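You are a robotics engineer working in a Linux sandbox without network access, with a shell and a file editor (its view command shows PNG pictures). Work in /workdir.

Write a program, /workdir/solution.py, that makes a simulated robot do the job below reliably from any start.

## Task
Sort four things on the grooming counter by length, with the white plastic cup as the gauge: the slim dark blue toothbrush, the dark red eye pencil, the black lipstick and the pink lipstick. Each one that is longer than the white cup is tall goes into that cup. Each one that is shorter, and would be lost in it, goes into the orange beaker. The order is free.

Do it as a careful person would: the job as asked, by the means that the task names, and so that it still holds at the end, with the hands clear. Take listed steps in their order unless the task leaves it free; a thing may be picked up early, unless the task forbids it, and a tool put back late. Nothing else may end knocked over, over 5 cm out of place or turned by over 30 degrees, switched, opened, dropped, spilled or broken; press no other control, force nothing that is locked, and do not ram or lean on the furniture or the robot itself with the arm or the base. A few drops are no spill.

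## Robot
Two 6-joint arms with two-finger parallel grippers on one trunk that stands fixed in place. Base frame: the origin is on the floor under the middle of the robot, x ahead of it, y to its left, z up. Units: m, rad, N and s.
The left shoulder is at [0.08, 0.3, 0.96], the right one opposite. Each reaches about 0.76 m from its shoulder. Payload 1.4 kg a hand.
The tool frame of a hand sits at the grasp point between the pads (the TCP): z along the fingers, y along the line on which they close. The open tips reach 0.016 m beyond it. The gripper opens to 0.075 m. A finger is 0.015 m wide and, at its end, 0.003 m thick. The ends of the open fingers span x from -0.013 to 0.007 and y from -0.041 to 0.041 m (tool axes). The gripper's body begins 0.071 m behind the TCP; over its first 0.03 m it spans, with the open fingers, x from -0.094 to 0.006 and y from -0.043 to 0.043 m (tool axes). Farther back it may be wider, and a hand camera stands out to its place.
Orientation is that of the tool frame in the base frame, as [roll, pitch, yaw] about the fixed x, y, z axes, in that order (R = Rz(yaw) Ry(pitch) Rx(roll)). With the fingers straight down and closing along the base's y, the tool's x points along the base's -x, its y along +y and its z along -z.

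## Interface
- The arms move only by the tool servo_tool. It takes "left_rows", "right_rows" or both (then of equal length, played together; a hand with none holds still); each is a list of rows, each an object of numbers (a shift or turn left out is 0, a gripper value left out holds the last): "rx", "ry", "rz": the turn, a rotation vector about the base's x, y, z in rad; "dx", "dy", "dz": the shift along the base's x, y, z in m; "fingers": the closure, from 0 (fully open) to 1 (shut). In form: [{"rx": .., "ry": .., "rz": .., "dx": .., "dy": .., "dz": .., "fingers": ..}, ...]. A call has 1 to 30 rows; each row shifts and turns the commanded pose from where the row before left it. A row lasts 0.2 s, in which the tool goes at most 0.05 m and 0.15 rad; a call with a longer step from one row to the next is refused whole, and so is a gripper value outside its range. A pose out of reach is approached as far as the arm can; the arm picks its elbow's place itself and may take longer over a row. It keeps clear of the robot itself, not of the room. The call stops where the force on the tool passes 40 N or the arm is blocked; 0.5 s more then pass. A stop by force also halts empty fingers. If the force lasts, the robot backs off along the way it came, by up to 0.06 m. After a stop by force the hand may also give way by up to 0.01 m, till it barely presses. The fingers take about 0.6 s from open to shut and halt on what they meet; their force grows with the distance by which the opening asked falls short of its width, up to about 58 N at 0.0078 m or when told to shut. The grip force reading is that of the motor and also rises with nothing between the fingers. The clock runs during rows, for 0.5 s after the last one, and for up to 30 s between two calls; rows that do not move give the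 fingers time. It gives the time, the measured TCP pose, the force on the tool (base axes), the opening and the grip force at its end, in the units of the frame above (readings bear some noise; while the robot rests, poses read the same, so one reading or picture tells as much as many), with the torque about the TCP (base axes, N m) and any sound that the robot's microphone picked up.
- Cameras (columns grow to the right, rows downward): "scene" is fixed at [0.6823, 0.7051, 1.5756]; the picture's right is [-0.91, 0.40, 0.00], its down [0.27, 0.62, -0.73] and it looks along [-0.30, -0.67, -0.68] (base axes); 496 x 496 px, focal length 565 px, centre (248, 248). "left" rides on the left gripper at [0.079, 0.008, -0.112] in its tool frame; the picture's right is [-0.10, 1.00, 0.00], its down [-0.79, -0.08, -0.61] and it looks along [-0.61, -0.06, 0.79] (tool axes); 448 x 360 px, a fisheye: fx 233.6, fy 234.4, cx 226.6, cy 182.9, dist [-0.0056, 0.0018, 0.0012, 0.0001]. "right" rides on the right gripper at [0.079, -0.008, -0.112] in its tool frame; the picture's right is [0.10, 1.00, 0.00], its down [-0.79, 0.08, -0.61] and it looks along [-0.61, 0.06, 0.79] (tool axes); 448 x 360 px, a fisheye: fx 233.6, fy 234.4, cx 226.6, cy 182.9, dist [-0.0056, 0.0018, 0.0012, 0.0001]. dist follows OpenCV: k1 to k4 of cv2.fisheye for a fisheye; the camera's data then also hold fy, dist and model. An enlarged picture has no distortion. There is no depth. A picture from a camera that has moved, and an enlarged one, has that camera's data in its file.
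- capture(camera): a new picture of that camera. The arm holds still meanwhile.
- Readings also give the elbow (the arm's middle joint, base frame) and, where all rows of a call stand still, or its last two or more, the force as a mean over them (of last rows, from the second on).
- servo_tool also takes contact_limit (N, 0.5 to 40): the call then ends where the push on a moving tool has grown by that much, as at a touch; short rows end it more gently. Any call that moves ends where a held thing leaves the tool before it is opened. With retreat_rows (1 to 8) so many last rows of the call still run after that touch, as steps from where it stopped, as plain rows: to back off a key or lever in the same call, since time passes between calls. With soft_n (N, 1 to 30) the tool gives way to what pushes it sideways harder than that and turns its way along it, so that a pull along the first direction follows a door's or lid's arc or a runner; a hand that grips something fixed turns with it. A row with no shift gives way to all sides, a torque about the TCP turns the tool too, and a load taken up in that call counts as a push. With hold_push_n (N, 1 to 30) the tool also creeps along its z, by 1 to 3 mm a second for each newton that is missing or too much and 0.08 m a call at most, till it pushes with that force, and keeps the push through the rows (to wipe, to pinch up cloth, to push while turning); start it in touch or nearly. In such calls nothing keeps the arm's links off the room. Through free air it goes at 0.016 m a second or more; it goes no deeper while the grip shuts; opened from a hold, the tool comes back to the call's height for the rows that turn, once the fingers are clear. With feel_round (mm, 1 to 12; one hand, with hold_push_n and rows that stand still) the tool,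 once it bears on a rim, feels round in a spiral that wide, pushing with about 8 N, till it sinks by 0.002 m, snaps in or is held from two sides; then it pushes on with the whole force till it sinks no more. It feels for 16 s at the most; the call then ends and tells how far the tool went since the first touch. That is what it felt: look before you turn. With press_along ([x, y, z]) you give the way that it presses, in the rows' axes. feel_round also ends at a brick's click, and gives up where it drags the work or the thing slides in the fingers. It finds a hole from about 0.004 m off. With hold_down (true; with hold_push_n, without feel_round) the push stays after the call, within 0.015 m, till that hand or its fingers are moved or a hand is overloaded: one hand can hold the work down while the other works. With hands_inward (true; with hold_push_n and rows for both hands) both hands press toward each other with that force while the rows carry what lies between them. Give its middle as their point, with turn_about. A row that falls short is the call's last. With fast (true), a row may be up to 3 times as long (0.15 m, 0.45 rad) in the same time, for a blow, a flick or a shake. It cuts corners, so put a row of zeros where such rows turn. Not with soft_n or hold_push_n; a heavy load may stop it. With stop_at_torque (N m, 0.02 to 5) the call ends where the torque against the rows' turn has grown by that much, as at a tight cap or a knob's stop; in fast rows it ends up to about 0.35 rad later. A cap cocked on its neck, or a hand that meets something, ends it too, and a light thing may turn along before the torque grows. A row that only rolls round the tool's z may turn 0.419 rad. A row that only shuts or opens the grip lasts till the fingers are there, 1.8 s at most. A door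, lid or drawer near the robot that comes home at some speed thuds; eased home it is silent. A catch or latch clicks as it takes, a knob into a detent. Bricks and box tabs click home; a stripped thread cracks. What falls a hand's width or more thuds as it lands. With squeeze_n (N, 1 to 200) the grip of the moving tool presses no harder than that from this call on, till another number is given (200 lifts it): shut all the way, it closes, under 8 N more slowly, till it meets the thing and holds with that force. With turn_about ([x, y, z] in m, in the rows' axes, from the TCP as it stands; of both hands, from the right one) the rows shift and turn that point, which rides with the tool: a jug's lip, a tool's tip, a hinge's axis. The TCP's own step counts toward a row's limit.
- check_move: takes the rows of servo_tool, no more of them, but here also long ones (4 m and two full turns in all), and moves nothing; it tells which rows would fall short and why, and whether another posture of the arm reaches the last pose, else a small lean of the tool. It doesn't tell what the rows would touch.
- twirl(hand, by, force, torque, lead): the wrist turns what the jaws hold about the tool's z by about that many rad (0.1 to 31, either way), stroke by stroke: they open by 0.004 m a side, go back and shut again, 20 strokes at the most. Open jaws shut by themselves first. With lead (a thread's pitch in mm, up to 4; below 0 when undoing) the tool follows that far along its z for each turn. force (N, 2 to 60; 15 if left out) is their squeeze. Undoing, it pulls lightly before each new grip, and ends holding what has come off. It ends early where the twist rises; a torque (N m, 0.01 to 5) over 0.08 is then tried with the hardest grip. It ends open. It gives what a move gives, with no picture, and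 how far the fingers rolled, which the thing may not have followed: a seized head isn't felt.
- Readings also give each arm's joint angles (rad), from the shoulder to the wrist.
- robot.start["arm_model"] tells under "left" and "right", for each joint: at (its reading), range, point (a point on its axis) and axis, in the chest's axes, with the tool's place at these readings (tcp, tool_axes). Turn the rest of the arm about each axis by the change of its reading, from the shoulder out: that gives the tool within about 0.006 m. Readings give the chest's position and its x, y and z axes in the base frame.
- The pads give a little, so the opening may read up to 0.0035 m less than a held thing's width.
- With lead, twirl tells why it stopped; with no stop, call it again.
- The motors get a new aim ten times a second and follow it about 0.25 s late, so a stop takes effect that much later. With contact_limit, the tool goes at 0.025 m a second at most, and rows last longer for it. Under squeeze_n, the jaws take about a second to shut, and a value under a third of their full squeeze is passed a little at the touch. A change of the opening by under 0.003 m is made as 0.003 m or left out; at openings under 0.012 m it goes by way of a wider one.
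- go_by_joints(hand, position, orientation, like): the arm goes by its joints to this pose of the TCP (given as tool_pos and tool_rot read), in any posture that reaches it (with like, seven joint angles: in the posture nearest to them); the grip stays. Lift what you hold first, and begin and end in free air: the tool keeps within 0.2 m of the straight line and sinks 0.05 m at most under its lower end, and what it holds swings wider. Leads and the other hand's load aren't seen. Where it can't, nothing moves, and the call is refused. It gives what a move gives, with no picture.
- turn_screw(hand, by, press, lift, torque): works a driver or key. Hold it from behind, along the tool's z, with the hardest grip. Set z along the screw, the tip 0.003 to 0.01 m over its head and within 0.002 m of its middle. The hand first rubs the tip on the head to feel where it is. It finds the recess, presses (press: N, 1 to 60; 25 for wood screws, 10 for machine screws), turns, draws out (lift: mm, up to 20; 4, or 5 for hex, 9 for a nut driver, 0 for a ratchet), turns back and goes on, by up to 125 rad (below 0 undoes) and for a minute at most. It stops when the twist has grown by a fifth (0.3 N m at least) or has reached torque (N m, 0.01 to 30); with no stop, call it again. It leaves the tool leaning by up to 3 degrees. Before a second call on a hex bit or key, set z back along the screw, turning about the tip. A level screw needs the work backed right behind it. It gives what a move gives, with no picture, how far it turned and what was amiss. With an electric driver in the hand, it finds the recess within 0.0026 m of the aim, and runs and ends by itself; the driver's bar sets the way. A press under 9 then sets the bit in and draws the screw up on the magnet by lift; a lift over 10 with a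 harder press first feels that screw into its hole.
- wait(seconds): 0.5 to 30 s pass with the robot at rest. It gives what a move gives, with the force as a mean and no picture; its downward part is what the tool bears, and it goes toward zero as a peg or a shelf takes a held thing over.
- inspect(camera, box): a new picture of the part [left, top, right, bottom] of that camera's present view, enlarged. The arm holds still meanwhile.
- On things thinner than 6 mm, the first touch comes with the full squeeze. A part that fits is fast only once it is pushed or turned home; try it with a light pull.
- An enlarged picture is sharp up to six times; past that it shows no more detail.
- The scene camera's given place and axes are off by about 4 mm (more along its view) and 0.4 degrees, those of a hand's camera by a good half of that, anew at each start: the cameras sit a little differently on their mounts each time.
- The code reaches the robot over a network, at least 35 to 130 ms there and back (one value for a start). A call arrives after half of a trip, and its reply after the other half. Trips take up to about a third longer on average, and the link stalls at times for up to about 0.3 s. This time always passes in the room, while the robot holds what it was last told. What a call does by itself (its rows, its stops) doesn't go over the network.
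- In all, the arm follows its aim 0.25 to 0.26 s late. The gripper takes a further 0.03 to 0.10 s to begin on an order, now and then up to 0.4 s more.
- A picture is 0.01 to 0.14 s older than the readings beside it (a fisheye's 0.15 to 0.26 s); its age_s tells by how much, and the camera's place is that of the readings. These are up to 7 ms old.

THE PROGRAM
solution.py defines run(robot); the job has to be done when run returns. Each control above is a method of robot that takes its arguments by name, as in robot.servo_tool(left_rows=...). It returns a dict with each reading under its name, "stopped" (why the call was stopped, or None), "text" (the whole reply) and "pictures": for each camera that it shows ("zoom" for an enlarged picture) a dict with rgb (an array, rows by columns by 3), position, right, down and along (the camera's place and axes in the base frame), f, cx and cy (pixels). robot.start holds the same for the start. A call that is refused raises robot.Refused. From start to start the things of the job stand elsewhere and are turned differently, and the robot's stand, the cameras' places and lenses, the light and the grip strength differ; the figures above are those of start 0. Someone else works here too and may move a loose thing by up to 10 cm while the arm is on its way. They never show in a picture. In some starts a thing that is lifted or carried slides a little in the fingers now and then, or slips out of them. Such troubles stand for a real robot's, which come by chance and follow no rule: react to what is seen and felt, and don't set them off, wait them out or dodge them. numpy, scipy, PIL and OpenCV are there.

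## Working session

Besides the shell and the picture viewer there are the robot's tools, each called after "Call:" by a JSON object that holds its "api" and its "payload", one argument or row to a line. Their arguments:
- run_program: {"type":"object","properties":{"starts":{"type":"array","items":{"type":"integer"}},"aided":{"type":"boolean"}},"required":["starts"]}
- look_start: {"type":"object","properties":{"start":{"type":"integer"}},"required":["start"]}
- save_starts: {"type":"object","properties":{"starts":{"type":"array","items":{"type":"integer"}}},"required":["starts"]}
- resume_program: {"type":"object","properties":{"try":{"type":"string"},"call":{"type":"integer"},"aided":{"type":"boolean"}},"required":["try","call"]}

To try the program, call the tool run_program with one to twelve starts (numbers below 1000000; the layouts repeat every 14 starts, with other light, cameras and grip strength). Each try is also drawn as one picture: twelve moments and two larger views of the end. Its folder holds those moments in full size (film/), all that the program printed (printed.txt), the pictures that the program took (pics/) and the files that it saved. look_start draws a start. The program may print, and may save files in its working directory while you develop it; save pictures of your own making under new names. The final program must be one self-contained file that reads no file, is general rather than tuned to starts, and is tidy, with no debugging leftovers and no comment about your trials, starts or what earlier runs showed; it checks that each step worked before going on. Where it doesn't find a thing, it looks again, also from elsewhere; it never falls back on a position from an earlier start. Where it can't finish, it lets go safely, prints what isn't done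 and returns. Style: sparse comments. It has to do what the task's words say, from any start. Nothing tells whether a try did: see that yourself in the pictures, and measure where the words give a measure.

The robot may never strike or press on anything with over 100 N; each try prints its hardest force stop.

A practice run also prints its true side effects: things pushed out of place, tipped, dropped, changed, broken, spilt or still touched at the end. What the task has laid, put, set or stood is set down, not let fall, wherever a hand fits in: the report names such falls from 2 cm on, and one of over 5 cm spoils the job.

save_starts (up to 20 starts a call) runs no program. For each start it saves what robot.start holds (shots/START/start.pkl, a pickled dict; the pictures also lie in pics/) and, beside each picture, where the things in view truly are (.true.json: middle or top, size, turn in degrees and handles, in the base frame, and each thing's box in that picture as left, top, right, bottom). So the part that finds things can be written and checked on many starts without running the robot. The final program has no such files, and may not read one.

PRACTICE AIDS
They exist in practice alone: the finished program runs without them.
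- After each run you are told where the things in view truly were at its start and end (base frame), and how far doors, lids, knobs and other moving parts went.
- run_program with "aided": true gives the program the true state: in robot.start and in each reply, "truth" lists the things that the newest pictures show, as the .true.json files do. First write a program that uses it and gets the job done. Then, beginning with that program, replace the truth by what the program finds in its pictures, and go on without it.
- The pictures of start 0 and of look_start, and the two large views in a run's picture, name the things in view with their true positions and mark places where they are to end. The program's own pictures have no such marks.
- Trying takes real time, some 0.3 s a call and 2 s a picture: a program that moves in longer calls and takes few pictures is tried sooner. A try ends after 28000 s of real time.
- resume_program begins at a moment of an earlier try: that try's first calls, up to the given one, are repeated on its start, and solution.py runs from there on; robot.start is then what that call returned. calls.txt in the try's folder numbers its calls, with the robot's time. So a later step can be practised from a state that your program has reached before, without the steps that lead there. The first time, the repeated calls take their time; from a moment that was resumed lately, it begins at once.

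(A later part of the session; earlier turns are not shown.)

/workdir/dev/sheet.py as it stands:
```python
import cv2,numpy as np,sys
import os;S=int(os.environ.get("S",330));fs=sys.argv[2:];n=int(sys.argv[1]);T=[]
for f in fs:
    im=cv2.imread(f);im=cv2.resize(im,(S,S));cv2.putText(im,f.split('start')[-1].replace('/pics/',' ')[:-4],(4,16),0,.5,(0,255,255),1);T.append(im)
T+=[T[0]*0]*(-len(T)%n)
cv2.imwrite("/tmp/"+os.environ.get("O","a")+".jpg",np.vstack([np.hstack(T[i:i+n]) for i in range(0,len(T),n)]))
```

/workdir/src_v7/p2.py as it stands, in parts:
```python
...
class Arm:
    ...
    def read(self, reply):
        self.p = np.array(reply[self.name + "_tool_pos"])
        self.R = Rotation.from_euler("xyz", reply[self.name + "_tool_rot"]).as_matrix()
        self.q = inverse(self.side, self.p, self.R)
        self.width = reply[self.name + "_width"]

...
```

View /tmp/a.jpg

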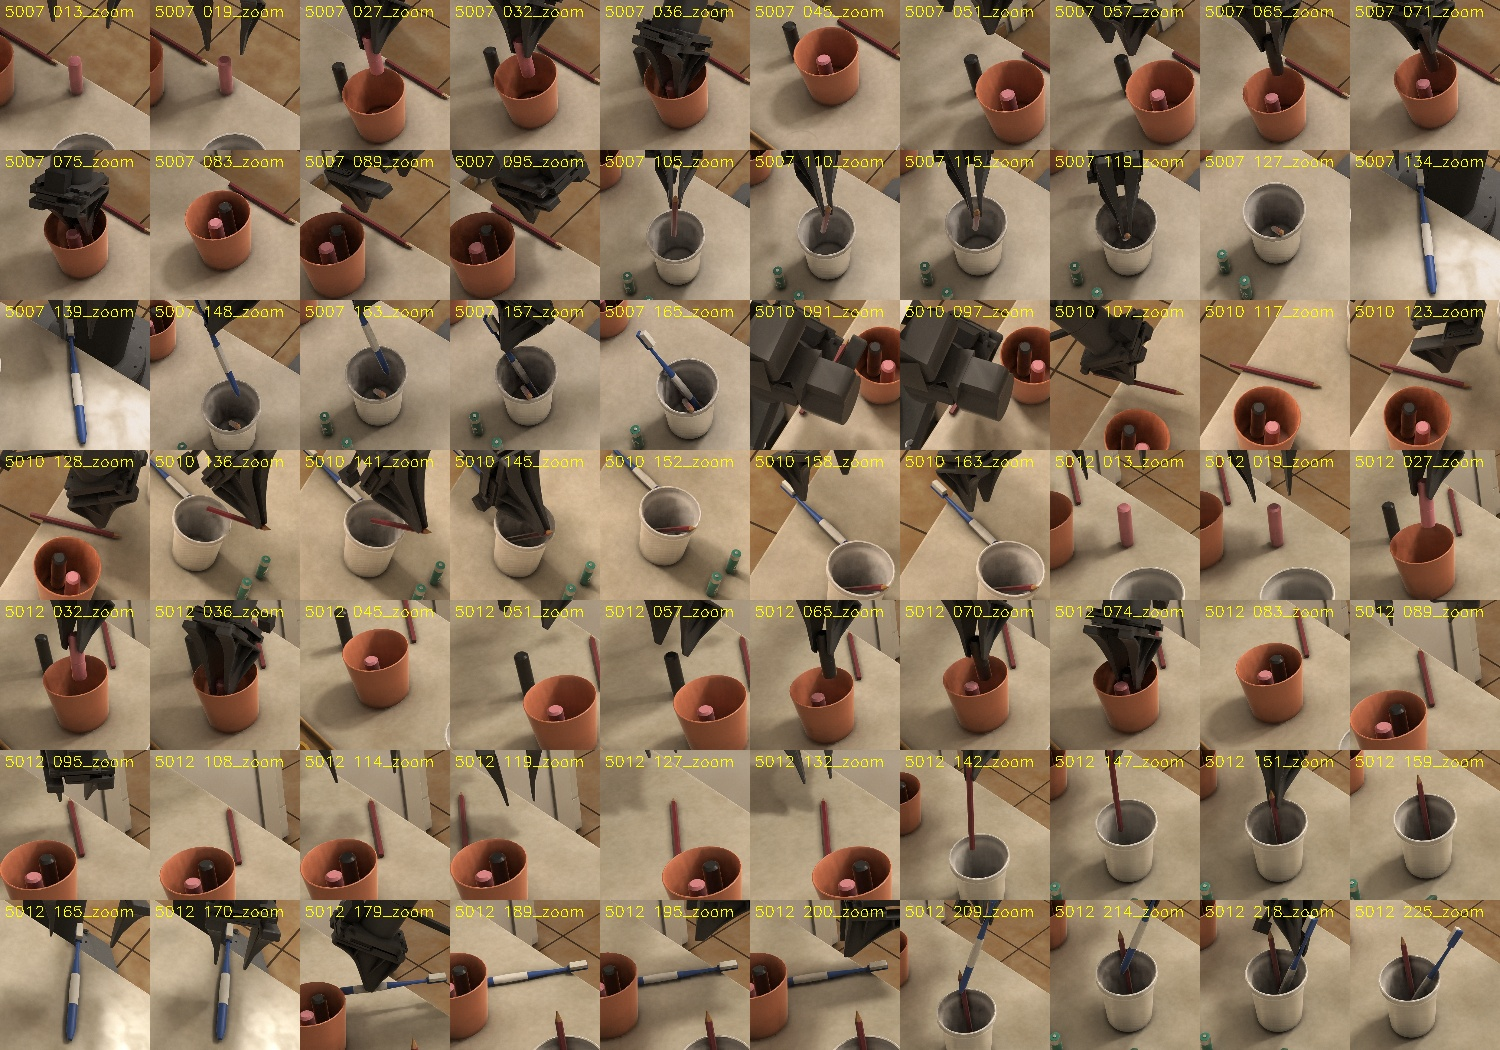

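Call:
{"api": "run_program", "payload": {
  "starts": [700001,700002,700015,700016,813404,813405,926731,926733,350012,350013]
}}

```text
start 700001: the program ran to its end; ended at 287 s after 179 calls; force stops 0; side effects: none; picture: runs/021_start700001/film.png
truly, at the start (base frame, m): eye pencil middle [0.466, -0.078, 0.854], turned 90.0 degrees; rinsing cup middle [0.616, 0.127, 0.898], turned 102.0 degrees; lipstick middle [0.556, -0.14, 0.882], turned 90.0 degrees; measuring beaker middle [0.581, -0.034, 0.89], turned -43.0 degrees; lipstick middle [0.486, 0.05, 0.882], turned 90.0 degrees; spare toothbrush middle [0.535, 0.275, 0.858], turned 106.0 degrees; lipstick cap middle [0.556, -0.14, 0.901], turned 90.0 degrees; lipstick cap middle [0.486, 0.05, 0.901], turned 90.0 degrees; rechargeable battery middle [0.706, 0.19, 0.875], turned 90.0 degrees; rechargeable battery middle [0.696, 0.14, 0.875], turned 90.0 degrees; gel brush middle [0.735, -0.311, 0.856], turned -92.0 degrees; brush soap bottle middle [0.78, 0.3, 0.906], turned -90.0 degrees; electric toothbrush power button middle [0.763, 0.41, 0.94], slid to -0.0 (shut 0.0, open 0.002); brush soap bottle pump middle [0.774, 0.3, 0.99], slid to -0.0 (shut 0.0, open 0.014); mouth guard middle [0.746, -0.11, 0.86], turned 90.0 degrees; electric toothbrush middle [0.78, 0.41, 0.95], turned -90.0 degrees
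truly, at the end (base frame, m): eye pencil middle [0.624, 0.129, 0.907], turned 23.0 degrees; rinsing cup middle [0.616, 0.127, 0.898], turned 102.0 degrees; measuring beaker middle [0.579, -0.033, 0.89], turned -41.0 degrees; spare toothbrush middle [0.6, 0.107, 0.936], turned 136.0 degrees; lipstick cap middle [0.564, -0.044, 0.905], turned 125.0 degrees; lipstick cap middle [0.591, -0.026, 0.905], turned 67.0 degrees; rechargeable battery middle [0.696, 0.14, 0.875], turned 90.0 degrees; rechargeable battery middle [0.706, 0.19, 0.875], turned 90.0 degrees; brush soap bottle pump middle [0.774, 0.3, 0.99], slid to -0.0 (shut 0.0, open 0.014)
truly, parts that move: electric toothbrush power button slides from 0 (shut) to 2 (open) mm: -0 at the start, -0 to -0 on the way, -0 at the end; brush soap bottle pump slides from 0 (shut) to 14 (open) mm: -0 at the start, -0 to -0 on the way, -0 at the end; toothbrush head turns from 0 (shut) to 360 (open) degrees: -0 at the start, -0 to -0 on the way, -0 at the end; nail drawer slides from 0 (shut) to 400 (open) mm: 0 at the start, 0 to 0 on the way, 0 at the end; dental drawer slides from 0 (shut) to 400 (open) mm: 0 at the start, 0 to 0 on the way, 0 at the end; bath thermometer power button slides from 0 (shut) to 2 (open) mm: -0 at the start, -0 to -0 on the way, -0 at the end; spares drawer slides from 0 (shut) to 400 (open) mm: 0 at the start, 0 to 0 on the way, 0 at the end; make-up drawer slides from 0 (shut) to 400 (open) mm: 0 at the start, 0 to 0 on the way, 0 at the end

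start 700002: the program ran to its end; ended at 403 s after 223 calls; force stops 0; side effects: none; picture: runs/021_start700002/film.png
truly, at the start (base frame, m): eye pencil middle [0.522, -0.169, 0.854], turned -141.0 degrees; rinsing cup middle [0.686, 0.114, 0.898], turned -79.0 degrees; lipstick middle [0.628, -0.19, 0.882], turned 90.0 degrees; measuring beaker middle [0.629, -0.057, 0.89], turned 94.0 degrees; lipstick middle [0.558, 0.0, 0.882], turned 90.0 degrees; spare toothbrush middle [0.512, 0.206, 0.858], turned 57.0 degrees; lipstick cap middle [0.628, -0.19, 0.901], turned 90.0 degrees; lipstick cap middle [0.558, 0.0, 0.901], turned 90.0 degrees; gel brush middle [0.735, -0.361, 0.856], turned -92.0 degrees; electric toothbrush power button middle [0.763, 0.36, 0.94], slid to -0.0 (shut 0.0, open 0.002); brush soap bottle middle [0.78, 0.25, 0.906], turned -90.0 degrees; electric toothbrush middle [0.78, 0.36, 0.95], turned -90.0 degrees; brush soap bottle pump middle [0.774, 0.25, 0.99], slid to -0.0 (shut 0.0, open 0.014); make-up drawer middle [0.681, 0.517, 0.707], slid to 0.0 (shut 0.0, open 0.4); bath thermometer middle [0.801, -0.379, 0.856], turned -88.0 degrees; rechargeable battery middle [0.778, 0.14, 0.875], turned 90.0 degrees
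truly, at the end (base frame, m): eye pencil middle [0.693, 0.104, 0.908], turned -100.0 degrees; rinsing cup middle [0.686, 0.114, 0.898], turned -79.0 degrees; measuring beaker middle [0.628, -0.059, 0.89], turned 93.0 degrees; spare toothbrush middle [0.699, 0.135, 0.934], turned -93.0 degrees; lipstick cap middle [0.612, -0.067, 0.905], turned 83.0 degrees; lipstick cap middle [0.641, -0.053, 0.905], turned 83.0 degrees; brush soap bottle pump middle [0.774, 0.25, 0.99], slid to -0.0 (shut 0.0, open 0.014)
truly, parts that move: electric toothbrush power button slides from 0 (shut) to 2 (open) mm: -0 at the start, -0 to -0 on the way, -0 at the end; brush soap bottle pump slides from 0 (shut) to 14 (open) mm: -0 at the start, -0 to -0 on the way, -0 at the end; make-up drawer slides from 0 (shut) to 400 (open) mm: 0 at the start, 0 to 0 on the way, 0 at the end; dental drawer slides from 0 (shut) to 400 (open) mm: 0 at the start, 0 to 0 on the way, 0 at the end; UV sanitiser start button slides from 0 (shut) to 3 (open) mm: -0 at the start, -0 to -0 on the way, -0 at the end; bath thermometer power button slides from 0 (shut) to 2 (open) mm: -0 at the start, -0 to -0 on the way, -0 at the end; toothbrush head turns from 0 (shut) to 360 (open) degrees: -0 at the start, -0 to -0 on the way, -0 at the end; spares drawer slides from 0 (shut) to 400 (open) mm: 0 at the start, 0 to 0 on the way, 0 at the end

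start 700015: the program ran to its end; ended at 317 s after 188 calls; force stops 0; side effects: none; picture: runs/021_start700015/film.png
truly, at the start (base frame, m): eye pencil middle [0.466, -0.078, 0.854], turned 90.0 degrees; rinsing cup middle [0.616, 0.127, 0.898], turned 102.0 degrees; lipstick middle [0.556, -0.14, 0.882], turned 90.0 degrees; measuring beaker middle [0.581, -0.034, 0.89], turned -43.0 degrees; lipstick middle [0.486, 0.05, 0.882], turned 90.0 degrees; spare toothbrush middle [0.535, 0.275, 0.858], turned 106.0 degrees; lipstick cap middle [0.556, -0.14, 0.901], turned 90.0 degrees; lipstick cap middle [0.486, 0.05, 0.901], turned 90.0 degrees; rechargeable battery middle [0.706, 0.19, 0.875], turned 90.0 degrees; rechargeable battery middle [0.696, 0.14, 0.875], turned 90.0 degrees; brush soap bottle middle [0.78, 0.3, 0.906], turned -90.0 degrees; electric toothbrush power button middle [0.763, 0.41, 0.94], slid to -0.0 (shut 0.0, open 0.002); brush soap bottle pump middle [0.774, 0.3, 0.99], slid to -0.0 (shut 0.0, open 0.014); electric toothbrush middle [0.78, 0.41, 0.95], turned -90.0 degrees; mouth guard middle [0.746, -0.11, 0.86], turned 90.0 degrees; toothbrush head middle [0.772, 0.41, 1.047], turned to -0.0 degrees (shut 0.0, open 360.0)
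truly, at the end (base frame, m): eye pencil middle [0.622, 0.138, 0.908], turned 6.0 degrees; rinsing cup middle [0.614, 0.126, 0.898], turned 100.0 degrees; measuring beaker middle [0.571, -0.043, 0.89], turned -47.0 degrees; spare toothbrush middle [0.615, 0.15, 0.936], turned -45.0 degrees; lipstick cap middle [0.564, -0.047, 0.905], turned 76.0 degrees; lipstick cap middle [0.585, -0.038, 0.905], turned 66.0 degrees; rechargeable battery middle [0.706, 0.19, 0.875], turned 90.0 degrees; rechargeable battery middle [0.696, 0.14, 0.875], turned 90.0 degrees; brush soap bottle pump middle [0.774, 0.3, 0.99], slid to -0.0 (shut 0.0, open 0.014)
truly, parts that move: electric toothbrush power button slides from 0 (shut) to 2 (open) mm: -0 at the start, -0 to -0 on the way, -0 at the end; brush soap bottle pump slides from 0 (shut) to 14 (open) mm: -0 at the start, -0 to -0 on the way, -0 at the end; toothbrush head turns from 0 (shut) to 360 (open) degrees: -0 at the start, -0 to -0 on the way, -0 at the end; nail drawer slides from 0 (shut) to 400 (open) mm: 0 at the start, 0 to 0 on the way, 0 at the end; dental drawer slides from 0 (shut) to 400 (open) mm: 0 at the start, 0 to 0 on the way, 0 at the end; spares drawer slides from 0 (shut) to 400 (open) mm: 0 at the start, 0 to 0 on the way, 0 at the end; make-up drawer slides from 0 (shut) to 400 (open) mm: 0 at the start, 0 to 0 on the way, 0 at the end

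start 700016: the program ran to its end; ended at 381 s after 217 calls; force stops 0; side effects: none; picture: runs/021_start700016/film.png
truly, at the start (base frame, m): eye pencil middle [0.522, -0.169, 0.854], turned -141.0 degrees; rinsing cup middle [0.686, 0.114, 0.898], turned -79.0 degrees; lipstick middle [0.628, -0.19, 0.882], turned 90.0 degrees; measuring beaker middle [0.629, -0.057, 0.89], turned 94.0 degrees; lipstick middle [0.558, 0.0, 0.882], turned 90.0 degrees; spare toothbrush middle [0.512, 0.206, 0.858], turned 57.0 degrees; lipstick cap middle [0.628, -0.19, 0.901], turned 90.0 degrees; lipstick cap middle [0.558, 0.0, 0.901], turned 90.0 degrees; gel brush middle [0.735, -0.361, 0.856], turned -92.0 degrees; electric toothbrush power button middle [0.763, 0.36, 0.94], slid to -0.0 (shut 0.0, open 0.002); brush soap bottle middle [0.78, 0.25, 0.906], turned -90.0 degrees; electric toothbrush middle [0.78, 0.36, 0.95], turned -90.0 degrees; brush soap bottle pump middle [0.774, 0.25, 0.99], slid to -0.0 (shut 0.0, open 0.014); make-up drawer middle [0.681, 0.517, 0.707], slid to 0.0 (shut 0.0, open 0.4); bath thermometer middle [0.801, -0.379, 0.856], turned -88.0 degrees; dental drawer middle [0.681, -0.058, 0.707], slid to 0.0 (shut 0.0, open 0.4)
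truly, at the end (base frame, m): eye pencil middle [0.698, 0.113, 0.907], turned 37.0 degrees; rinsing cup middle [0.687, 0.113, 0.898], turned -78.0 degrees; measuring beaker middle [0.627, -0.06, 0.89], turned 91.0 degrees; spare toothbrush middle [0.69, 0.087, 0.935], turned -91.0 degrees; lipstick cap middle [0.61, -0.063, 0.905], turned 91.0 degrees; lipstick cap middle [0.642, -0.056, 0.905], turned 82.0 degrees; brush soap bottle pump middle [0.774, 0.25, 0.99], slid to -0.0 (shut 0.0, open 0.014)
truly, parts that move: electric toothbrush power button slides from 0 (shut) to 2 (open) mm: -0 at the start, -0 to -0 on the way, -0 at the end; brush soap bottle pump slides from 0 (shut) to 14 (open) mm: -0 at the start, -0 to -0 on the way, -0 at the end; make-up drawer slides from 0 (shut) to 400 (open) mm: 0 at the start, 0 to 0 on the way, 0 at the end; dental drawer slides from 0 (shut) to 400 (open) mm: 0 at the start, 0 to 0 on the way, 0 at the end; toothbrush head turns from 0 (shut) to 360 (open) degrees: -0 at the start, -0 to -0 on the way, -0 at the end; UV sanitiser start button slides from 0 (shut) to 3 (open) mm: -0 at the start, -0 to -0 on the way, -0 at the end; ultrasonic cleaner start button slides from 0 (shut) to 3 (open) mm: -0 at the start, -0 to -0 on the way, -0 at the end; bath thermometer power button slides from 0 (shut) to 2 (open) mm: -0 at the start, -0 to -0 on the way, -0 at the end

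start 813404: the program ran to its end; ended at 287 s after 172 calls; force stops 0; side effects: none; picture: runs/021_start813404/film.png
truly, at the start (base frame, m): eye pencil middle [0.522, -0.165, 0.854], turned -175.0 degrees; rinsing cup middle [0.688, 0.055, 0.898], turned -91.0 degrees; lipstick middle [0.658, -0.24, 0.882], turned 90.0 degrees; measuring beaker middle [0.691, -0.113, 0.89], turned 157.0 degrees; lipstick middle [0.588, -0.05, 0.882], turned 90.0 degrees; spare toothbrush middle [0.517, 0.172, 0.858], turned 96.0 degrees; lipstick cap middle [0.658, -0.24, 0.901], turned 90.0 degrees; lipstick cap middle [0.588, -0.05, 0.901], turned 90.0 degrees; gel brush middle [0.735, -0.411, 0.856], turned -92.0 degrees; electric toothbrush power button middle [0.763, 0.31, 0.94], slid to -0.0 (shut 0.0, open 0.002); make-up drawer middle [0.681, 0.467, 0.707], slid to 0.0 (shut 0.0, open 0.4); electric toothbrush middle [0.78, 0.31, 0.95], turned -90.0 degrees; dental drawer middle [0.681, -0.108, 0.707], slid to 0.0 (shut 0.0, open 0.4); brush soap bottle middle [0.78, 0.2, 0.906], turned -90.0 degrees; brush soap bottle pump middle [0.774, 0.2, 0.99], slid to -0.0 (shut 0.0, open 0.014); toothbrush head middle [0.772, 0.31, 1.047], turned to -0.0 degrees (shut 0.0, open 360.0)
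truly, at the end (base frame, m): eye pencil middle [0.692, 0.069, 0.907], turned -127.0 degrees; rinsing cup middle [0.692, 0.059, 0.898], turned -89.0 degrees; lipstick middle [0.674, -0.118, 0.886], turned 77.0 degrees; measuring beaker middle [0.69, -0.114, 0.89], turned 156.0 degrees; spare toothbrush middle [0.664, 0.064, 0.934], turned -55.0 degrees; lipstick cap middle [0.674, -0.118, 0.905], turned 77.0 degrees; lipstick cap middle [0.703, -0.114, 0.905], turned 66.0 degrees; toothbrush head middle [0.772, 0.31, 1.047], turned to -0.0 degrees (shut 0.0, open 360.0); brush soap bottle pump middle [0.774, 0.2, 0.99], slid to -0.0 (shut 0.0, open 0.014)
truly, parts that move: electric toothbrush power button slides from 0 (shut) to 2 (open) mm: -0 at the start, -0 to -0 on the way, -0 at the end; make-up drawer slides from 0 (shut) to 400 (open) mm: 0 at the start, 0 to 0 on the way, 0 at the end; dental drawer slides from 0 (shut) to 400 (open) mm: 0 at the start, 0 to 0 on the way, 0 at the end; brush soap bottle pump slides from 0 (shut) to 14 (open) mm: -0 at the start, -0 to -0 on the way, -0 at the end; toothbrush head turns from 0 (shut) to 360 (open) degrees: -0 at the start, -0 to -0 on the way, -0 at the end; UV sanitiser start button slides from 0 (shut) to 3 (open) mm: -0 at the start, -0 to -0 on the way, -0 at the end; bath thermometer power button slides from 0 (shut) to 2 (open) mm: -0 at the start, -0 to -0 on the way, -0 at the end; water flosser power button slides from 0 (shut) to 3 (open) mm: -0 at the start, -0 to -0 on the way, -0 at the end

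start 813405: the program ran to its end; ended at 336 s after 191 calls; force stops 0; side effects: none; picture: runs/021_start813405/film.png
truly, at the start (base frame, m): eye pencil middle [0.529, -0.184, 0.854], turned 73.0 degrees; rinsing cup middle [0.683, 0.078, 0.898], turned -1.0 degrees; lipstick middle [0.61, -0.204, 0.882], turned 90.0 degrees; measuring beaker middle [0.614, -0.027, 0.89], turned -3.0 degrees; lipstick middle [0.54, -0.014, 0.882], turned 90.0 degrees; spare toothbrush middle [0.551, 0.253, 0.858], turned 63.0 degrees; lipstick cap middle [0.61, -0.204, 0.901], turned 90.0 degrees; lipstick cap middle [0.54, -0.014, 0.901], turned 90.0 degrees; gel brush middle [0.735, -0.411, 0.856], turned -92.0 degrees; electric toothbrush power button middle [0.763, 0.31, 0.94], slid to -0.0 (shut 0.0, open 0.002); make-up drawer middle [0.681, 0.467, 0.707], slid to 0.0 (shut 0.0, open 0.4); dental drawer middle [0.681, -0.108, 0.707], slid to 0.0 (shut 0.0, open 0.4); electric toothbrush middle [0.78, 0.31, 0.95], turned -90.0 degrees; brush soap bottle middle [0.78, 0.2, 0.906], turned -90.0 degrees; brush soap bottle pump middle [0.774, 0.2, 0.99], slid to -0.0 (shut 0.0, open 0.014); rechargeable battery middle [0.76, 0.126, 0.875], turned 90.0 degrees
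truly, at the end (base frame, m): eye pencil middle [0.689, 0.085, 0.907], turned 22.0 degrees; rinsing cup middle [0.683, 0.078, 0.898], turned -1.0 degrees; measuring beaker middle [0.61, -0.028, 0.89], turned -4.0 degrees; spare toothbrush middle [0.704, 0.084, 0.939], turned -103.0 degrees; lipstick cap middle [0.593, -0.034, 0.905], turned 114.0 degrees; lipstick cap middle [0.622, -0.037, 0.905], turned 80.0 degrees; toothbrush head middle [0.772, 0.31, 1.047], turned to -0.0 degrees (shut 0.0, open 360.0); brush soap bottle pump middle [0.774, 0.2, 0.99], slid to -0.0 (shut 0.0, open 0.014)
truly, parts that move: electric toothbrush power button slides from 0 (shut) to 2 (open) mm: -0 at the start, -0 to -0 on the way, -0 at the end; make-up drawer slides from 0 (shut) to 400 (open) mm: 0 at the start, 0 to 0 on the way, 0 at the end; dental drawer slides from 0 (shut) to 400 (open) mm: 0 at the start, 0 to 0 on the way, 0 at the end; brush soap bottle pump slides from 0 (shut) to 14 (open) mm: -0 at the start, -0 to -0 on the way, -0 at the end; toothbrush head turns from 0 (shut) to 360 (open) degrees: -0 at the start, -0 to -0 on the way, -0 at the end; UV sanitiser start button slides from 0 (shut) to 3 (open) mm: -0 at the start, -0 to -0 on the way, -0 at the end; spares drawer slides from 0 (shut) to 400 (open) mm: 0 at the start, 0 to 0 on the way, 0 at the end; bath thermometer power button slides from 0 (shut) to 2 (open) mm: -0 at the start, -0 to -0 on the way, -0 at the end

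start 926731: the program ran to its end; ended at 275 s after 169 calls; force stops 0; side effects: none; picture: runs/021_start926731/film.png
truly, at the start (base frame, m): eye pencil middle [0.466, -0.078, 0.854], turned 90.0 degrees; rinsing cup middle [0.616, 0.127, 0.898], turned 102.0 degrees; lipstick middle [0.556, -0.14, 0.882], turned 90.0 degrees; measuring beaker middle [0.581, -0.034, 0.89], turned -43.0 degrees; lipstick middle [0.486, 0.05, 0.882], turned 90.0 degrees; spare toothbrush middle [0.535, 0.275, 0.858], turned 106.0 degrees; lipstick cap middle [0.556, -0.14, 0.901], turned 90.0 degrees; lipstick cap middle [0.486, 0.05, 0.901], turned 90.0 degrees; rechargeable battery middle [0.706, 0.19, 0.875], turned 90.0 degrees; rechargeable battery middle [0.696, 0.14, 0.875], turned 90.0 degrees; brush soap bottle middle [0.78, 0.3, 0.906], turned -90.0 degrees; electric toothbrush power button middle [0.763, 0.41, 0.94], slid to -0.0 (shut 0.0, open 0.002); brush soap bottle pump middle [0.774, 0.3, 0.99], slid to -0.0 (shut 0.0, open 0.014); mouth guard middle [0.746, -0.11, 0.86], turned 90.0 degrees; electric toothbrush middle [0.78, 0.41, 0.95], turned -90.0 degrees; toothbrush head middle [0.772, 0.41, 1.047], turned to -0.0 degrees (shut 0.0, open 360.0)
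truly, at the end (base frame, m): eye pencil middle [0.624, 0.127, 0.907], turned -2.0 degrees; rinsing cup middle [0.616, 0.127, 0.898], turned 102.0 degrees; lipstick middle [0.563, -0.041, 0.886], turned 104.0 degrees; measuring beaker middle [0.581, -0.034, 0.89], turned -43.0 degrees; spare toothbrush middle [0.64, 0.137, 0.936], turned -118.0 degrees; lipstick cap middle [0.563, -0.041, 0.905], turned 104.0 degrees; lipstick cap middle [0.594, -0.043, 0.905], turned 98.0 degrees; rechargeable battery middle [0.706, 0.19, 0.875], turned 90.0 degrees; rechargeable battery middle [0.696, 0.14, 0.875], turned 90.0 degrees; brush soap bottle pump middle [0.774, 0.3, 0.99], slid to -0.0 (shut 0.0, open 0.014)
truly, parts that move: electric toothbrush power button slides from 0 (shut) to 2 (open) mm: -0 at the start, -0 to -0 on the way, -0 at the end; brush soap bottle pump slides from 0 (shut) to 14 (open) mm: -0 at the start, -0 to -0 on the way, -0 at the end; toothbrush head turns from 0 (shut) to 360 (open) degrees: -0 at the start, -0 to -0 on the way, -0 at the end; nail drawer slides from 0 (shut) to 400 (open) mm: 0 at the start, 0 to 0 on the way, 0 at the end; dental drawer slides from 0 (shut) to 400 (open) mm: 0 at the start, 0 to 0 on the way, 0 at the end; spares drawer slides from 0 (shut) to 400 (open) mm: 0 at the start, 0 to 0 on the way, 0 at the end; make-up drawer slides from 0 (shut) to 400 (open) mm: 0 at the start, 0 to 0 on the way, 0 at the end

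start 926733: the program ran to its end; ended at 258 s after 155 calls; force stops 0; side effects: none; picture: runs/021_start926733/film.png
truly, at the start (base frame, m): eye pencil middle [0.527, -0.064, 0.854], turned 74.0 degrees; rinsing cup middle [0.673, 0.173, 0.898], turned -7.0 degrees; lipstick middle [0.647, -0.14, 0.882], turned 90.0 degrees; measuring beaker middle [0.697, -0.023, 0.89], turned 110.0 degrees; lipstick middle [0.577, 0.05, 0.882], turned 90.0 degrees; spare toothbrush middle [0.544, 0.32, 0.858], turned -141.0 degrees; lipstick cap middle [0.647, -0.14, 0.901], turned 90.0 degrees; lipstick cap middle [0.577, 0.05, 0.901], turned 90.0 degrees; gel brush middle [0.735, -0.311, 0.856], turned -92.0 degrees; brush soap bottle middle [0.78, 0.3, 0.906], turned -90.0 degrees; electric toothbrush power button middle [0.763, 0.41, 0.94], slid to -0.0 (shut 0.0, open 0.002); brush soap bottle pump middle [0.774, 0.3, 0.99], slid to -0.0 (shut 0.0, open 0.014); electric toothbrush middle [0.78, 0.41, 0.95], turned -90.0 degrees; bath thermometer middle [0.801, -0.329, 0.856], turned -88.0 degrees; rechargeable battery middle [0.797, 0.19, 0.875], turned 90.0 degrees; rechargeable battery middle [0.787, 0.14, 0.875], turned 90.0 degrees
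truly, at the end (base frame, m): eye pencil middle [0.679, 0.18, 0.907], turned 80.0 degrees; rinsing cup middle [0.673, 0.173, 0.898], turned -7.0 degrees; measuring beaker middle [0.696, -0.022, 0.89], turned 112.0 degrees; lipstick middle [0.716, -0.021, 0.886], turned 94.0 degrees; spare toothbrush middle [0.684, 0.151, 0.936], turned -135.0 degrees; brush soap bottle pump middle [0.774, 0.3, 0.99], slid to -0.0 (shut 0.0, open 0.014)
truly, parts that move: electric toothbrush power button slides from 0 (shut) to 2 (open) mm: -0 at the start, -0 to -0 on the way, -0 at the end; brush soap bottle pump slides from 0 (shut) to 14 (open) mm: -0 at the start, -0 to -0 on the way, -0 at the end; toothbrush head turns from 0 (shut) to 360 (open) degrees: -0 at the start, -0 to -0 on the way, -0 at the end; nail drawer slides from 0 (shut) to 400 (open) mm: 0 at the start, 0 to 0 on the way, 0 at the end; dental drawer slides from 0 (shut) to 400 (open) mm: 0 at the start, 0 to 0 on the way, 0 at the end; UV sanitiser start button slides from 0 (shut) to 3 (open) mm: -0 at the start, -0 to -0 on the way, -0 at the end; bath thermometer power button slides from 0 (shut) to 2 (open) mm: -0 at the start, -0 to -0 on the way, -0 at the end; water flosser power button slides from 0 (shut) to 3 (open) mm: -0 at the start, -0 to -0 on the way, -0 at the end

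start 350012: the program ran to its end; ended at 350 s after 201 calls; force stops 0; side effects: none; picture: runs/021_start350012/film.png
truly, at the start (base frame, m): eye pencil middle [0.471, -0.128, 0.854], turned 90.0 degrees; rinsing cup middle [0.606, 0.128, 0.898], turned 72.0 degrees; lipstick middle [0.561, -0.19, 0.882], turned 90.0 degrees; measuring beaker middle [0.547, -0.089, 0.89], turned -94.0 degrees; lipstick middle [0.491, 0.0, 0.882], turned 90.0 degrees; spare toothbrush middle [0.514, 0.237, 0.858], turned 66.0 degrees; lipstick cap middle [0.561, -0.19, 0.901], turned 90.0 degrees; lipstick cap middle [0.491, 0.0, 0.901], turned 90.0 degrees; rechargeable battery middle [0.711, 0.14, 0.875], turned 90.0 degrees; rechargeable battery middle [0.701, 0.09, 0.875], turned 90.0 degrees; mouth guard middle [0.751, -0.16, 0.86], turned 90.0 degrees; brush soap bottle middle [0.78, 0.25, 0.906], turned -90.0 degrees; electric toothbrush middle [0.78, 0.36, 0.95], turned -90.0 degrees; brush soap bottle pump middle [0.774, 0.25, 0.99], slid to -0.0 (shut 0.0, open 0.014); make-up drawer middle [0.681, 0.517, 0.707], slid to 0.0 (shut 0.0, open 0.4); bath thermometer middle [0.801, -0.379, 0.856], turned -88.0 degrees
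truly, at the end (base frame, m): eye pencil middle [0.62, 0.121, 0.91], turned -34.0 degrees; rinsing cup middle [0.606, 0.128, 0.898], turned 72.0 degrees; measuring beaker middle [0.547, -0.089, 0.89], turned -95.0 degrees; spare toothbrush middle [0.619, 0.104, 0.933], turned -18.0 degrees; lipstick cap middle [0.529, -0.095, 0.905], turned 101.0 degrees; lipstick cap middle [0.56, -0.085, 0.905], turned 80.0 degrees; rechargeable battery middle [0.711, 0.14, 0.875], turned 90.0 degrees; rechargeable battery middle [0.701, 0.09, 0.875], turned 90.0 degrees
truly, parts that move: brush soap bottle pump slides from 0 (shut) to 14 (open) mm: -0 at the start, -0 to -0 on the way, -0 at the end; make-up drawer slides from 0 (shut) to 400 (open) mm: 0 at the start, 0 to 0 on the way, 0 at the end; dental drawer slides from 0 (shut) to 400 (open) mm: 0 at the start, 0 to 0 on the way, 0 at the end; electric toothbrush power button slides from 0 (shut) to 2 (open) mm: -0 at the start, -0 to -0 on the way, -0 at the end; toothbrush head turns from 0 (shut) to 360 (open) degrees: -0 at the start, -0 to -0 on the way, -0 at the end

start 350013: the program ran to its end; ended at 245 s after 151 calls; force stops 0; side effects: none; picture: runs/021_start350013/film.png
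truly, at the start (base frame, m): eye pencil middle [0.5, -0.122, 0.854], turned 82.0 degrees; rinsing cup middle [0.606, 0.123, 0.898], turned 65.0 degrees; lipstick middle [0.564, -0.19, 0.882], turned 90.0 degrees; measuring beaker middle [0.621, -0.047, 0.89], turned 67.0 degrees; lipstick middle [0.494, 0.0, 0.882], turned 90.0 degrees; spare toothbrush middle [0.543, 0.29, 0.858], turned 38.0 degrees; lipstick cap middle [0.564, -0.19, 0.901], turned 90.0 degrees; lipstick cap middle [0.494, 0.0, 0.901], turned 90.0 degrees; gel brush middle [0.735, -0.361, 0.856], turned -92.0 degrees; rechargeable battery middle [0.714, 0.14, 0.875], turned 90.0 degrees; rechargeable battery middle [0.704, 0.09, 0.875], turned 90.0 degrees; electric toothbrush power button middle [0.763, 0.36, 0.94], slid to -0.0 (shut 0.0, open 0.002); mouth guard middle [0.754, -0.16, 0.86], turned 90.0 degrees; brush soap bottle middle [0.78, 0.25, 0.906], turned -90.0 degrees; electric toothbrush middle [0.78, 0.36, 0.95], turned -90.0 degrees; brush soap bottle pump middle [0.774, 0.25, 0.99], slid to -0.0 (shut 0.0, open 0.014)
truly, at the end (base frame, m): eye pencil middle [0.609, 0.131, 0.907], turned 48.0 degrees; rinsing cup middle [0.606, 0.123, 0.898], turned 65.0 degrees; measuring beaker middle [0.62, -0.047, 0.89], turned 67.0 degrees; lipstick middle [0.633, -0.054, 0.886], turned 90.0 degrees; spare toothbrush middle [0.603, 0.098, 0.935], turned -127.0 degrees; lipstick cap middle [0.603, -0.045, 0.905], turned 86.0 degrees; lipstick cap middle [0.633, -0.054, 0.905], turned 90.0 degrees; brush soap bottle pump middle [0.774, 0.25, 0.99], slid to -0.0 (shut 0.0, open 0.014); rechargeable battery middle [0.714, 0.14, 0.875], turned 90.0 degrees; toothbrush head middle [0.772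, 0.36, 1.047], turned to -0.0 degrees (shut 0.0, open 360.0); rechargeable battery middle [0.704, 0.09, 0.875], turned 90.0 degrees
truly, parts that move: electric toothbrush power button slides from 0 (shut) to 2 (open) mm: -0 at the start, -0 to -0 on the way, -0 at the end; brush soap bottle pump slides from 0 (shut) to 14 (open) mm: -0 at the start, -0 to -0 on the way, -0 at the end; toothbrush head turns from 0 (shut) to 360 (open) degrees: -0 at the start, -0 to -0 on the way, -0 at the end; dental drawer slides from 0 (shut) to 400 (open) mm: 0 at the start, 0 to 0 on the way, 0 at the end; spares drawer slides from 0 (shut) to 400 (open) mm: 0 at the start, 0 to 0 on the way, 0 at the end; water flosser power button slides from 0 (shut) to 3 (open) mm: -0 at the start, -0 to -0 on the way, -0 at the end; make-up drawer slides from 0 (shut) to 400 (open) mm: 0 at the start, 0 to 0 on the way, 0 at the end
```

```bash
cd /workdir && cat > dev/sig.py <<'E'
import sys,glob,os
for d in sys.argv[1:]:
    calls=[l.split() for l in open(d+'/calls.txt') if l[0].isdigit()]
    out=[];i=0;t0=0
    while i<len(calls):
        j=i
        if calls[i][3]=='servo_tool':
            while j<len(calls) and calls[j][3]=='servo_tool': j+=1
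            out.append(str(j-i))
        else:
            while j<len(calls) and calls[j][3]!='servo_tool': j+=1
            z=any(c[3]=='inspect' for c in calls[i:j]); out.append('B' if j-i==4 else 'h' if j-i==3 and z else 'W' if j-i==3 else 'BW')
        i=j
    print(d.split('start')[1],''.join(out),open(d+'/printed.txt').read().strip())
E
python dev/sig.py runs/020_start5002 runs/020_start5012 runs/021_*; awk '$1>=81 && $1<=92' runs/020_start5012/calls.txt | awk '{printf "%s:%s:%s ",$1,$2,substr($4,1,3)}'; S=165 O=a python dev/sheet.py 9 $(ls runs/021_start700015/pics/*_zoom.png) $(ls runs/021_start926733/pics/*_zoom.png | head -15)
```

```text
5002 4W1h2h3B1h1h4B1h2h3B1h1h4B1h2h7B1h2h4h6B2h2h5B1h3h4B1h2h4h7B1h2h5B1h1h4BW 
5012 4W1h2h3B1h1h4B1h2h3B1h1h4B1h2h8B1h2h4h2h6B1h1h4B1h2h5h6B2h2h5B1h1h4BW 
350012 4W1h2h3B1h1h4B1h2h3B1h1h4B1h2h4h6B2h4h5B1h1h4B1h2h5h6B2h2h5B3h1h4BW 
350013 4W1h2h5B1h1h4B1h2h3B1h1h4B1h2h5B1h1h4B2h2h6B1B1h1h4BW 
700001 4W1h2h3B1h1h4B1h2h3B1h1h4B1h2h5B1h1h4B1h2h2h2h4h6B2h2h5B1h1h4BW 
700002 4W1h2h3B1h1h4B1h2h3B3h1h4B1h2h4h6B2h3h9B2h2h5B1h2h4B1h2h4h6B2h2h5B1h1h4BW 
700015 4W1h2h3B1h1h4B1h2h3B1h3h5B2h4h8B2h3h5B1h2h5h6B2h2h5B1B1h1h4BW 
700016 4W1h2h3B1h1h4B1h2h3B3h1h4B1h2h2h2h2h5h6B2h2h6B1h3h4B1h2h4h6B2h2h5B1h1h4BW 
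813404 4W1h2h3B1h1h4B1h3h3B1h1h4B1h2h5B3h1h4B1h2h4h6B2h2h5B1h1h4BW 
813405 4W1h2h3B1h1h4B1h2h3B1h3h4B1h2h7B1h2h5B1h1h4B1h2h4h6B2h2h5B1h1h4BW 
926731 4W1h2h3B1h1h4B1h2h3B1h1h4B1h2h5B1h1h4B1h2h4h6B2h2h5B1h1h4BW 
926733 4W1h2h3B1h1h4B1h2h3B1h1h4B2h2h2h2h5B1h3h4B1h2h5B1h1h4BW 
81:148.5:ser 82:150.3:ser 83:153.2:ser 84:156.5:ser 85:157.8:ser 86:161.8:ser 87:166.2:ser 88:167.7:ser 89:167.8:cap 90:168.1:ins 91:168.3:cap 92:168.5:cap 
```

View /tmp/a.jpg

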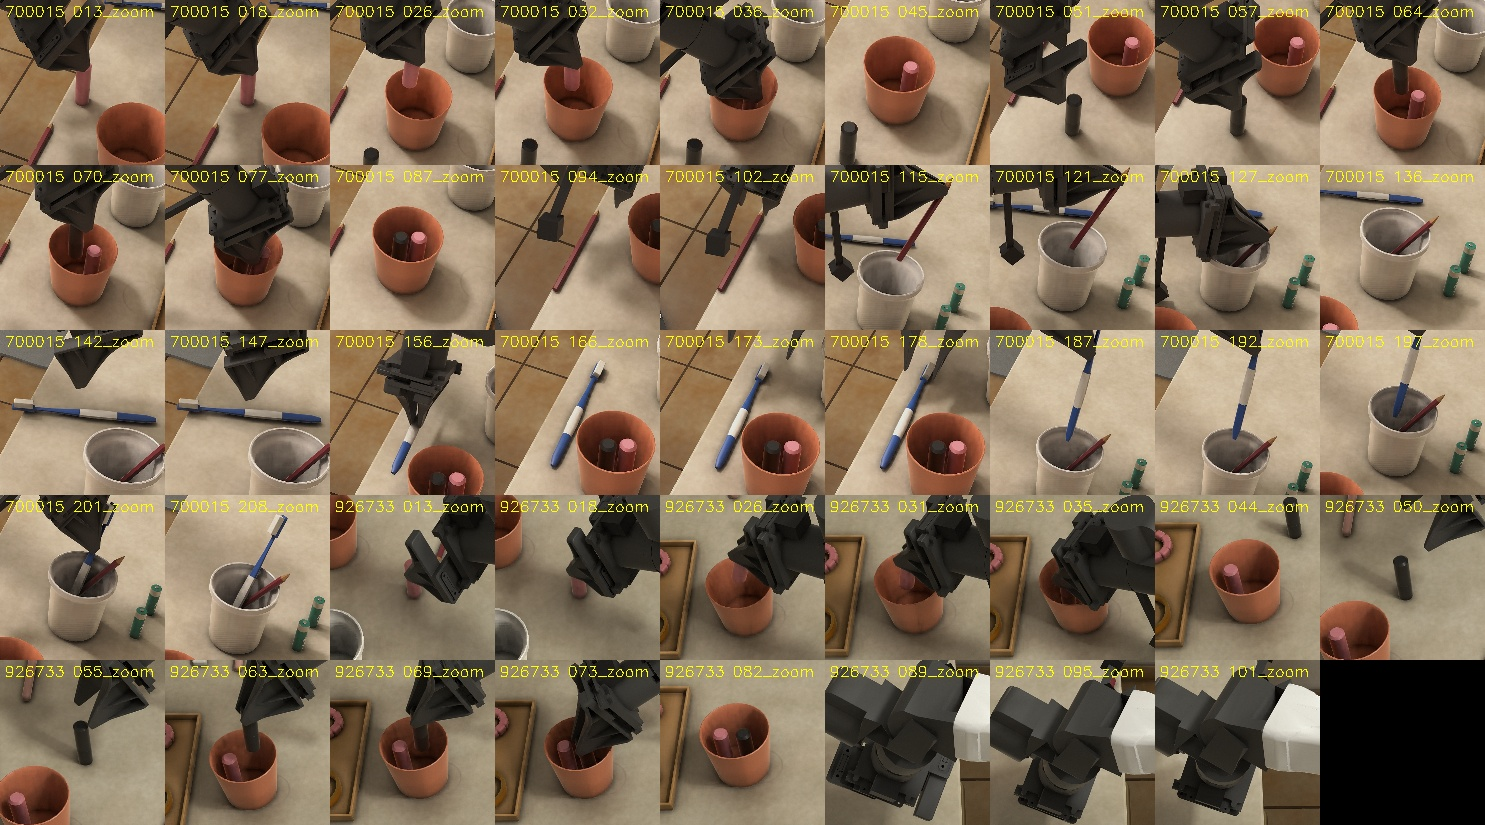

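```bash
cd /workdir && S=165 O=b python dev/sheet.py 9 $(ls runs/021_start700002/pics/*_zoom.png | sed -n 13,21p) $(ls runs/021_start813405/pics/*_zoom.png | sed -n 13,21p) $(for d in runs/021_*; do ls $d/pics/*_zoom.png | tail -1; done) $(for d in runs/021_start926733; do ls $d/pics/*_scene.png | tail -1; done); for s in 700002 813405; do echo; awk -v s=$s '(s==700002 && $1>=104 && $1<=126)||(s==813405 && $1>=80 && $1<=94)' runs/021_start$s/calls.txt | awk '{printf "%s:%s:%s ",$1,$2,substr($4,1,3)}'; done; echo; md5sum solution.py runs/021_start350013/solution.py; cat runs/02[01]_*/printed.txt | wc -c
```

```text
104:183.5:cap 105:185.4:ser 106:187.7:ser 107:188.9:ser 108:189.0:cap 109:189.2:ins 110:189.4:cap 111:192.3:ser 112:194.1:ser 113:196.9:ser 114:200.5:ser 115:201.8:ser 116:205.8:ser 117:212.9:ser 118:215.5:ser 119:216.9:ser 120:217.1:cap 121:217.2:ins 122:217.4:cap 123:217.6:cap 124:228.3:ser 125:231.5:ser 126:231.6:cap 
80:140.0:cap 81:140.2:ins 82:140.4:cap 83:143.4:ser 84:145.4:ser 85:148.1:ser 86:149.7:ser 87:153.8:ser 88:159.3:ser 89:160.7:ser 90:160.8:cap 91:160.9:ins 92:161.1:cap 93:161.2:cap 94:169.0:ser 
8420d8d00bf0ebdb59741021543a5df6  solution.py
8420d8d00bf0ebdb59741021543a5df6  runs/021_start350013/solution.py
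0
```

View /tmp/b.jpg

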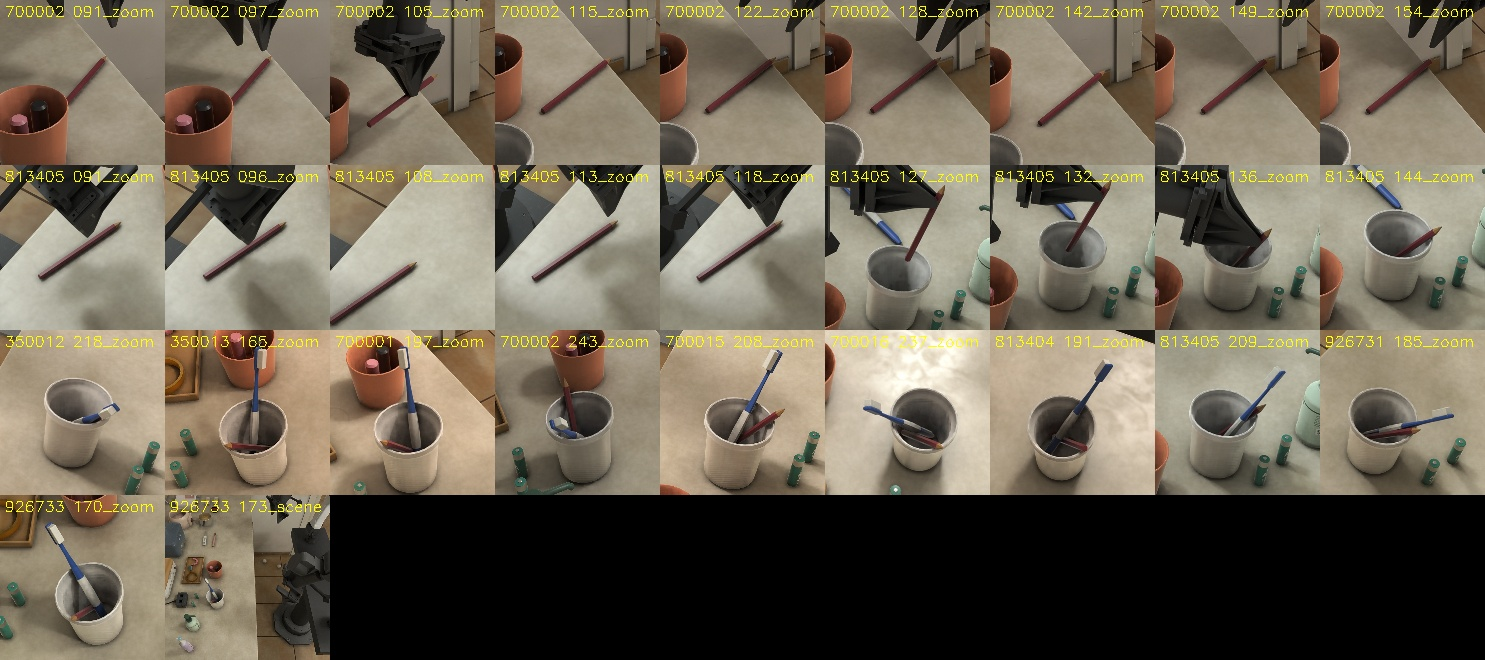

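```bash
cd /workdir && python dev/sig.py runs/020_* runs/021_* | grep -E "h[7-9]B[12]h[2-4]h" | cut -c1-110; echo ---; python dev/sig.py runs/020_start5006 runs/020_start5008 runs/020_start5009 runs/020_start5010; tail -12 solution.py; md5sum solution.py
```

```text
5002 4W1h2h3B1h1h4B1h2h3B1h1h4B1h2h7B1h2h4h6B2h2h5B1h3h4B1h2h4h7B1h2h5B1h1h4BW 
5012 4W1h2h3B1h1h4B1h2h3B1h1h4B1h2h8B1h2h4h2h6B1h1h4B1h2h5h6B2h2h5B1h1h4BW 
700002 4W1h2h3B1h1h4B1h2h3B3h1h4B1h2h4h6B2h3h9B2h2h5B1h2h4B1h2h4h6B2h2h5B1h1h4BW 
700015 4W1h2h3B1h1h4B1h2h3B1h3h5B2h4h8B2h3h5B1h2h5h6B2h2h5B1B1h1h4BW 
813405 4W1h2h3B1h1h4B1h2h3B1h3h4B1h2h7B1h2h5B1h1h4B1h2h4h6B2h2h5B1h1h4BW 
---
5006 4W1h2h3B1h1h4B1h2h3B1h1h4B1h2h5B1h1h4B1h2h6h6B2h2h5B1h1h4BW 
5008 4W1h2h3B1h1h4B1h2h3B1h1h4B2h2h5B1h1h4B1h2h4h6B2h2h5B1h1h4BW 
5009 4W1h2h3B1h1h4B1h2h3B1h1h4B2h2h5B1h1h4B1h2h5h6B2h2h5B1h1h4BW 
5010 4W1h2h3B1h1h4B1h2h3B1h1h4B1h2h5h6B1h2h4B1h1h4B1h2h4h6B1h2h4h6B2h4h5B1B1h1h4BW 
            elif thing in self.unseen:
                print(f"Not confirmed: the {thing.name} was let go in the {thing.place.name} but does not show there.")


def run(robot):
    job = Job(robot)
    for step in (job.work, job.clear_hands):
        try:
            step()
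        except (robot.Refused, ValueError) as error:
            print(f"Stopped early: {error}")
    job.report()
8420d8d00bf0ebdb59741021543a5df6  solution.py
```

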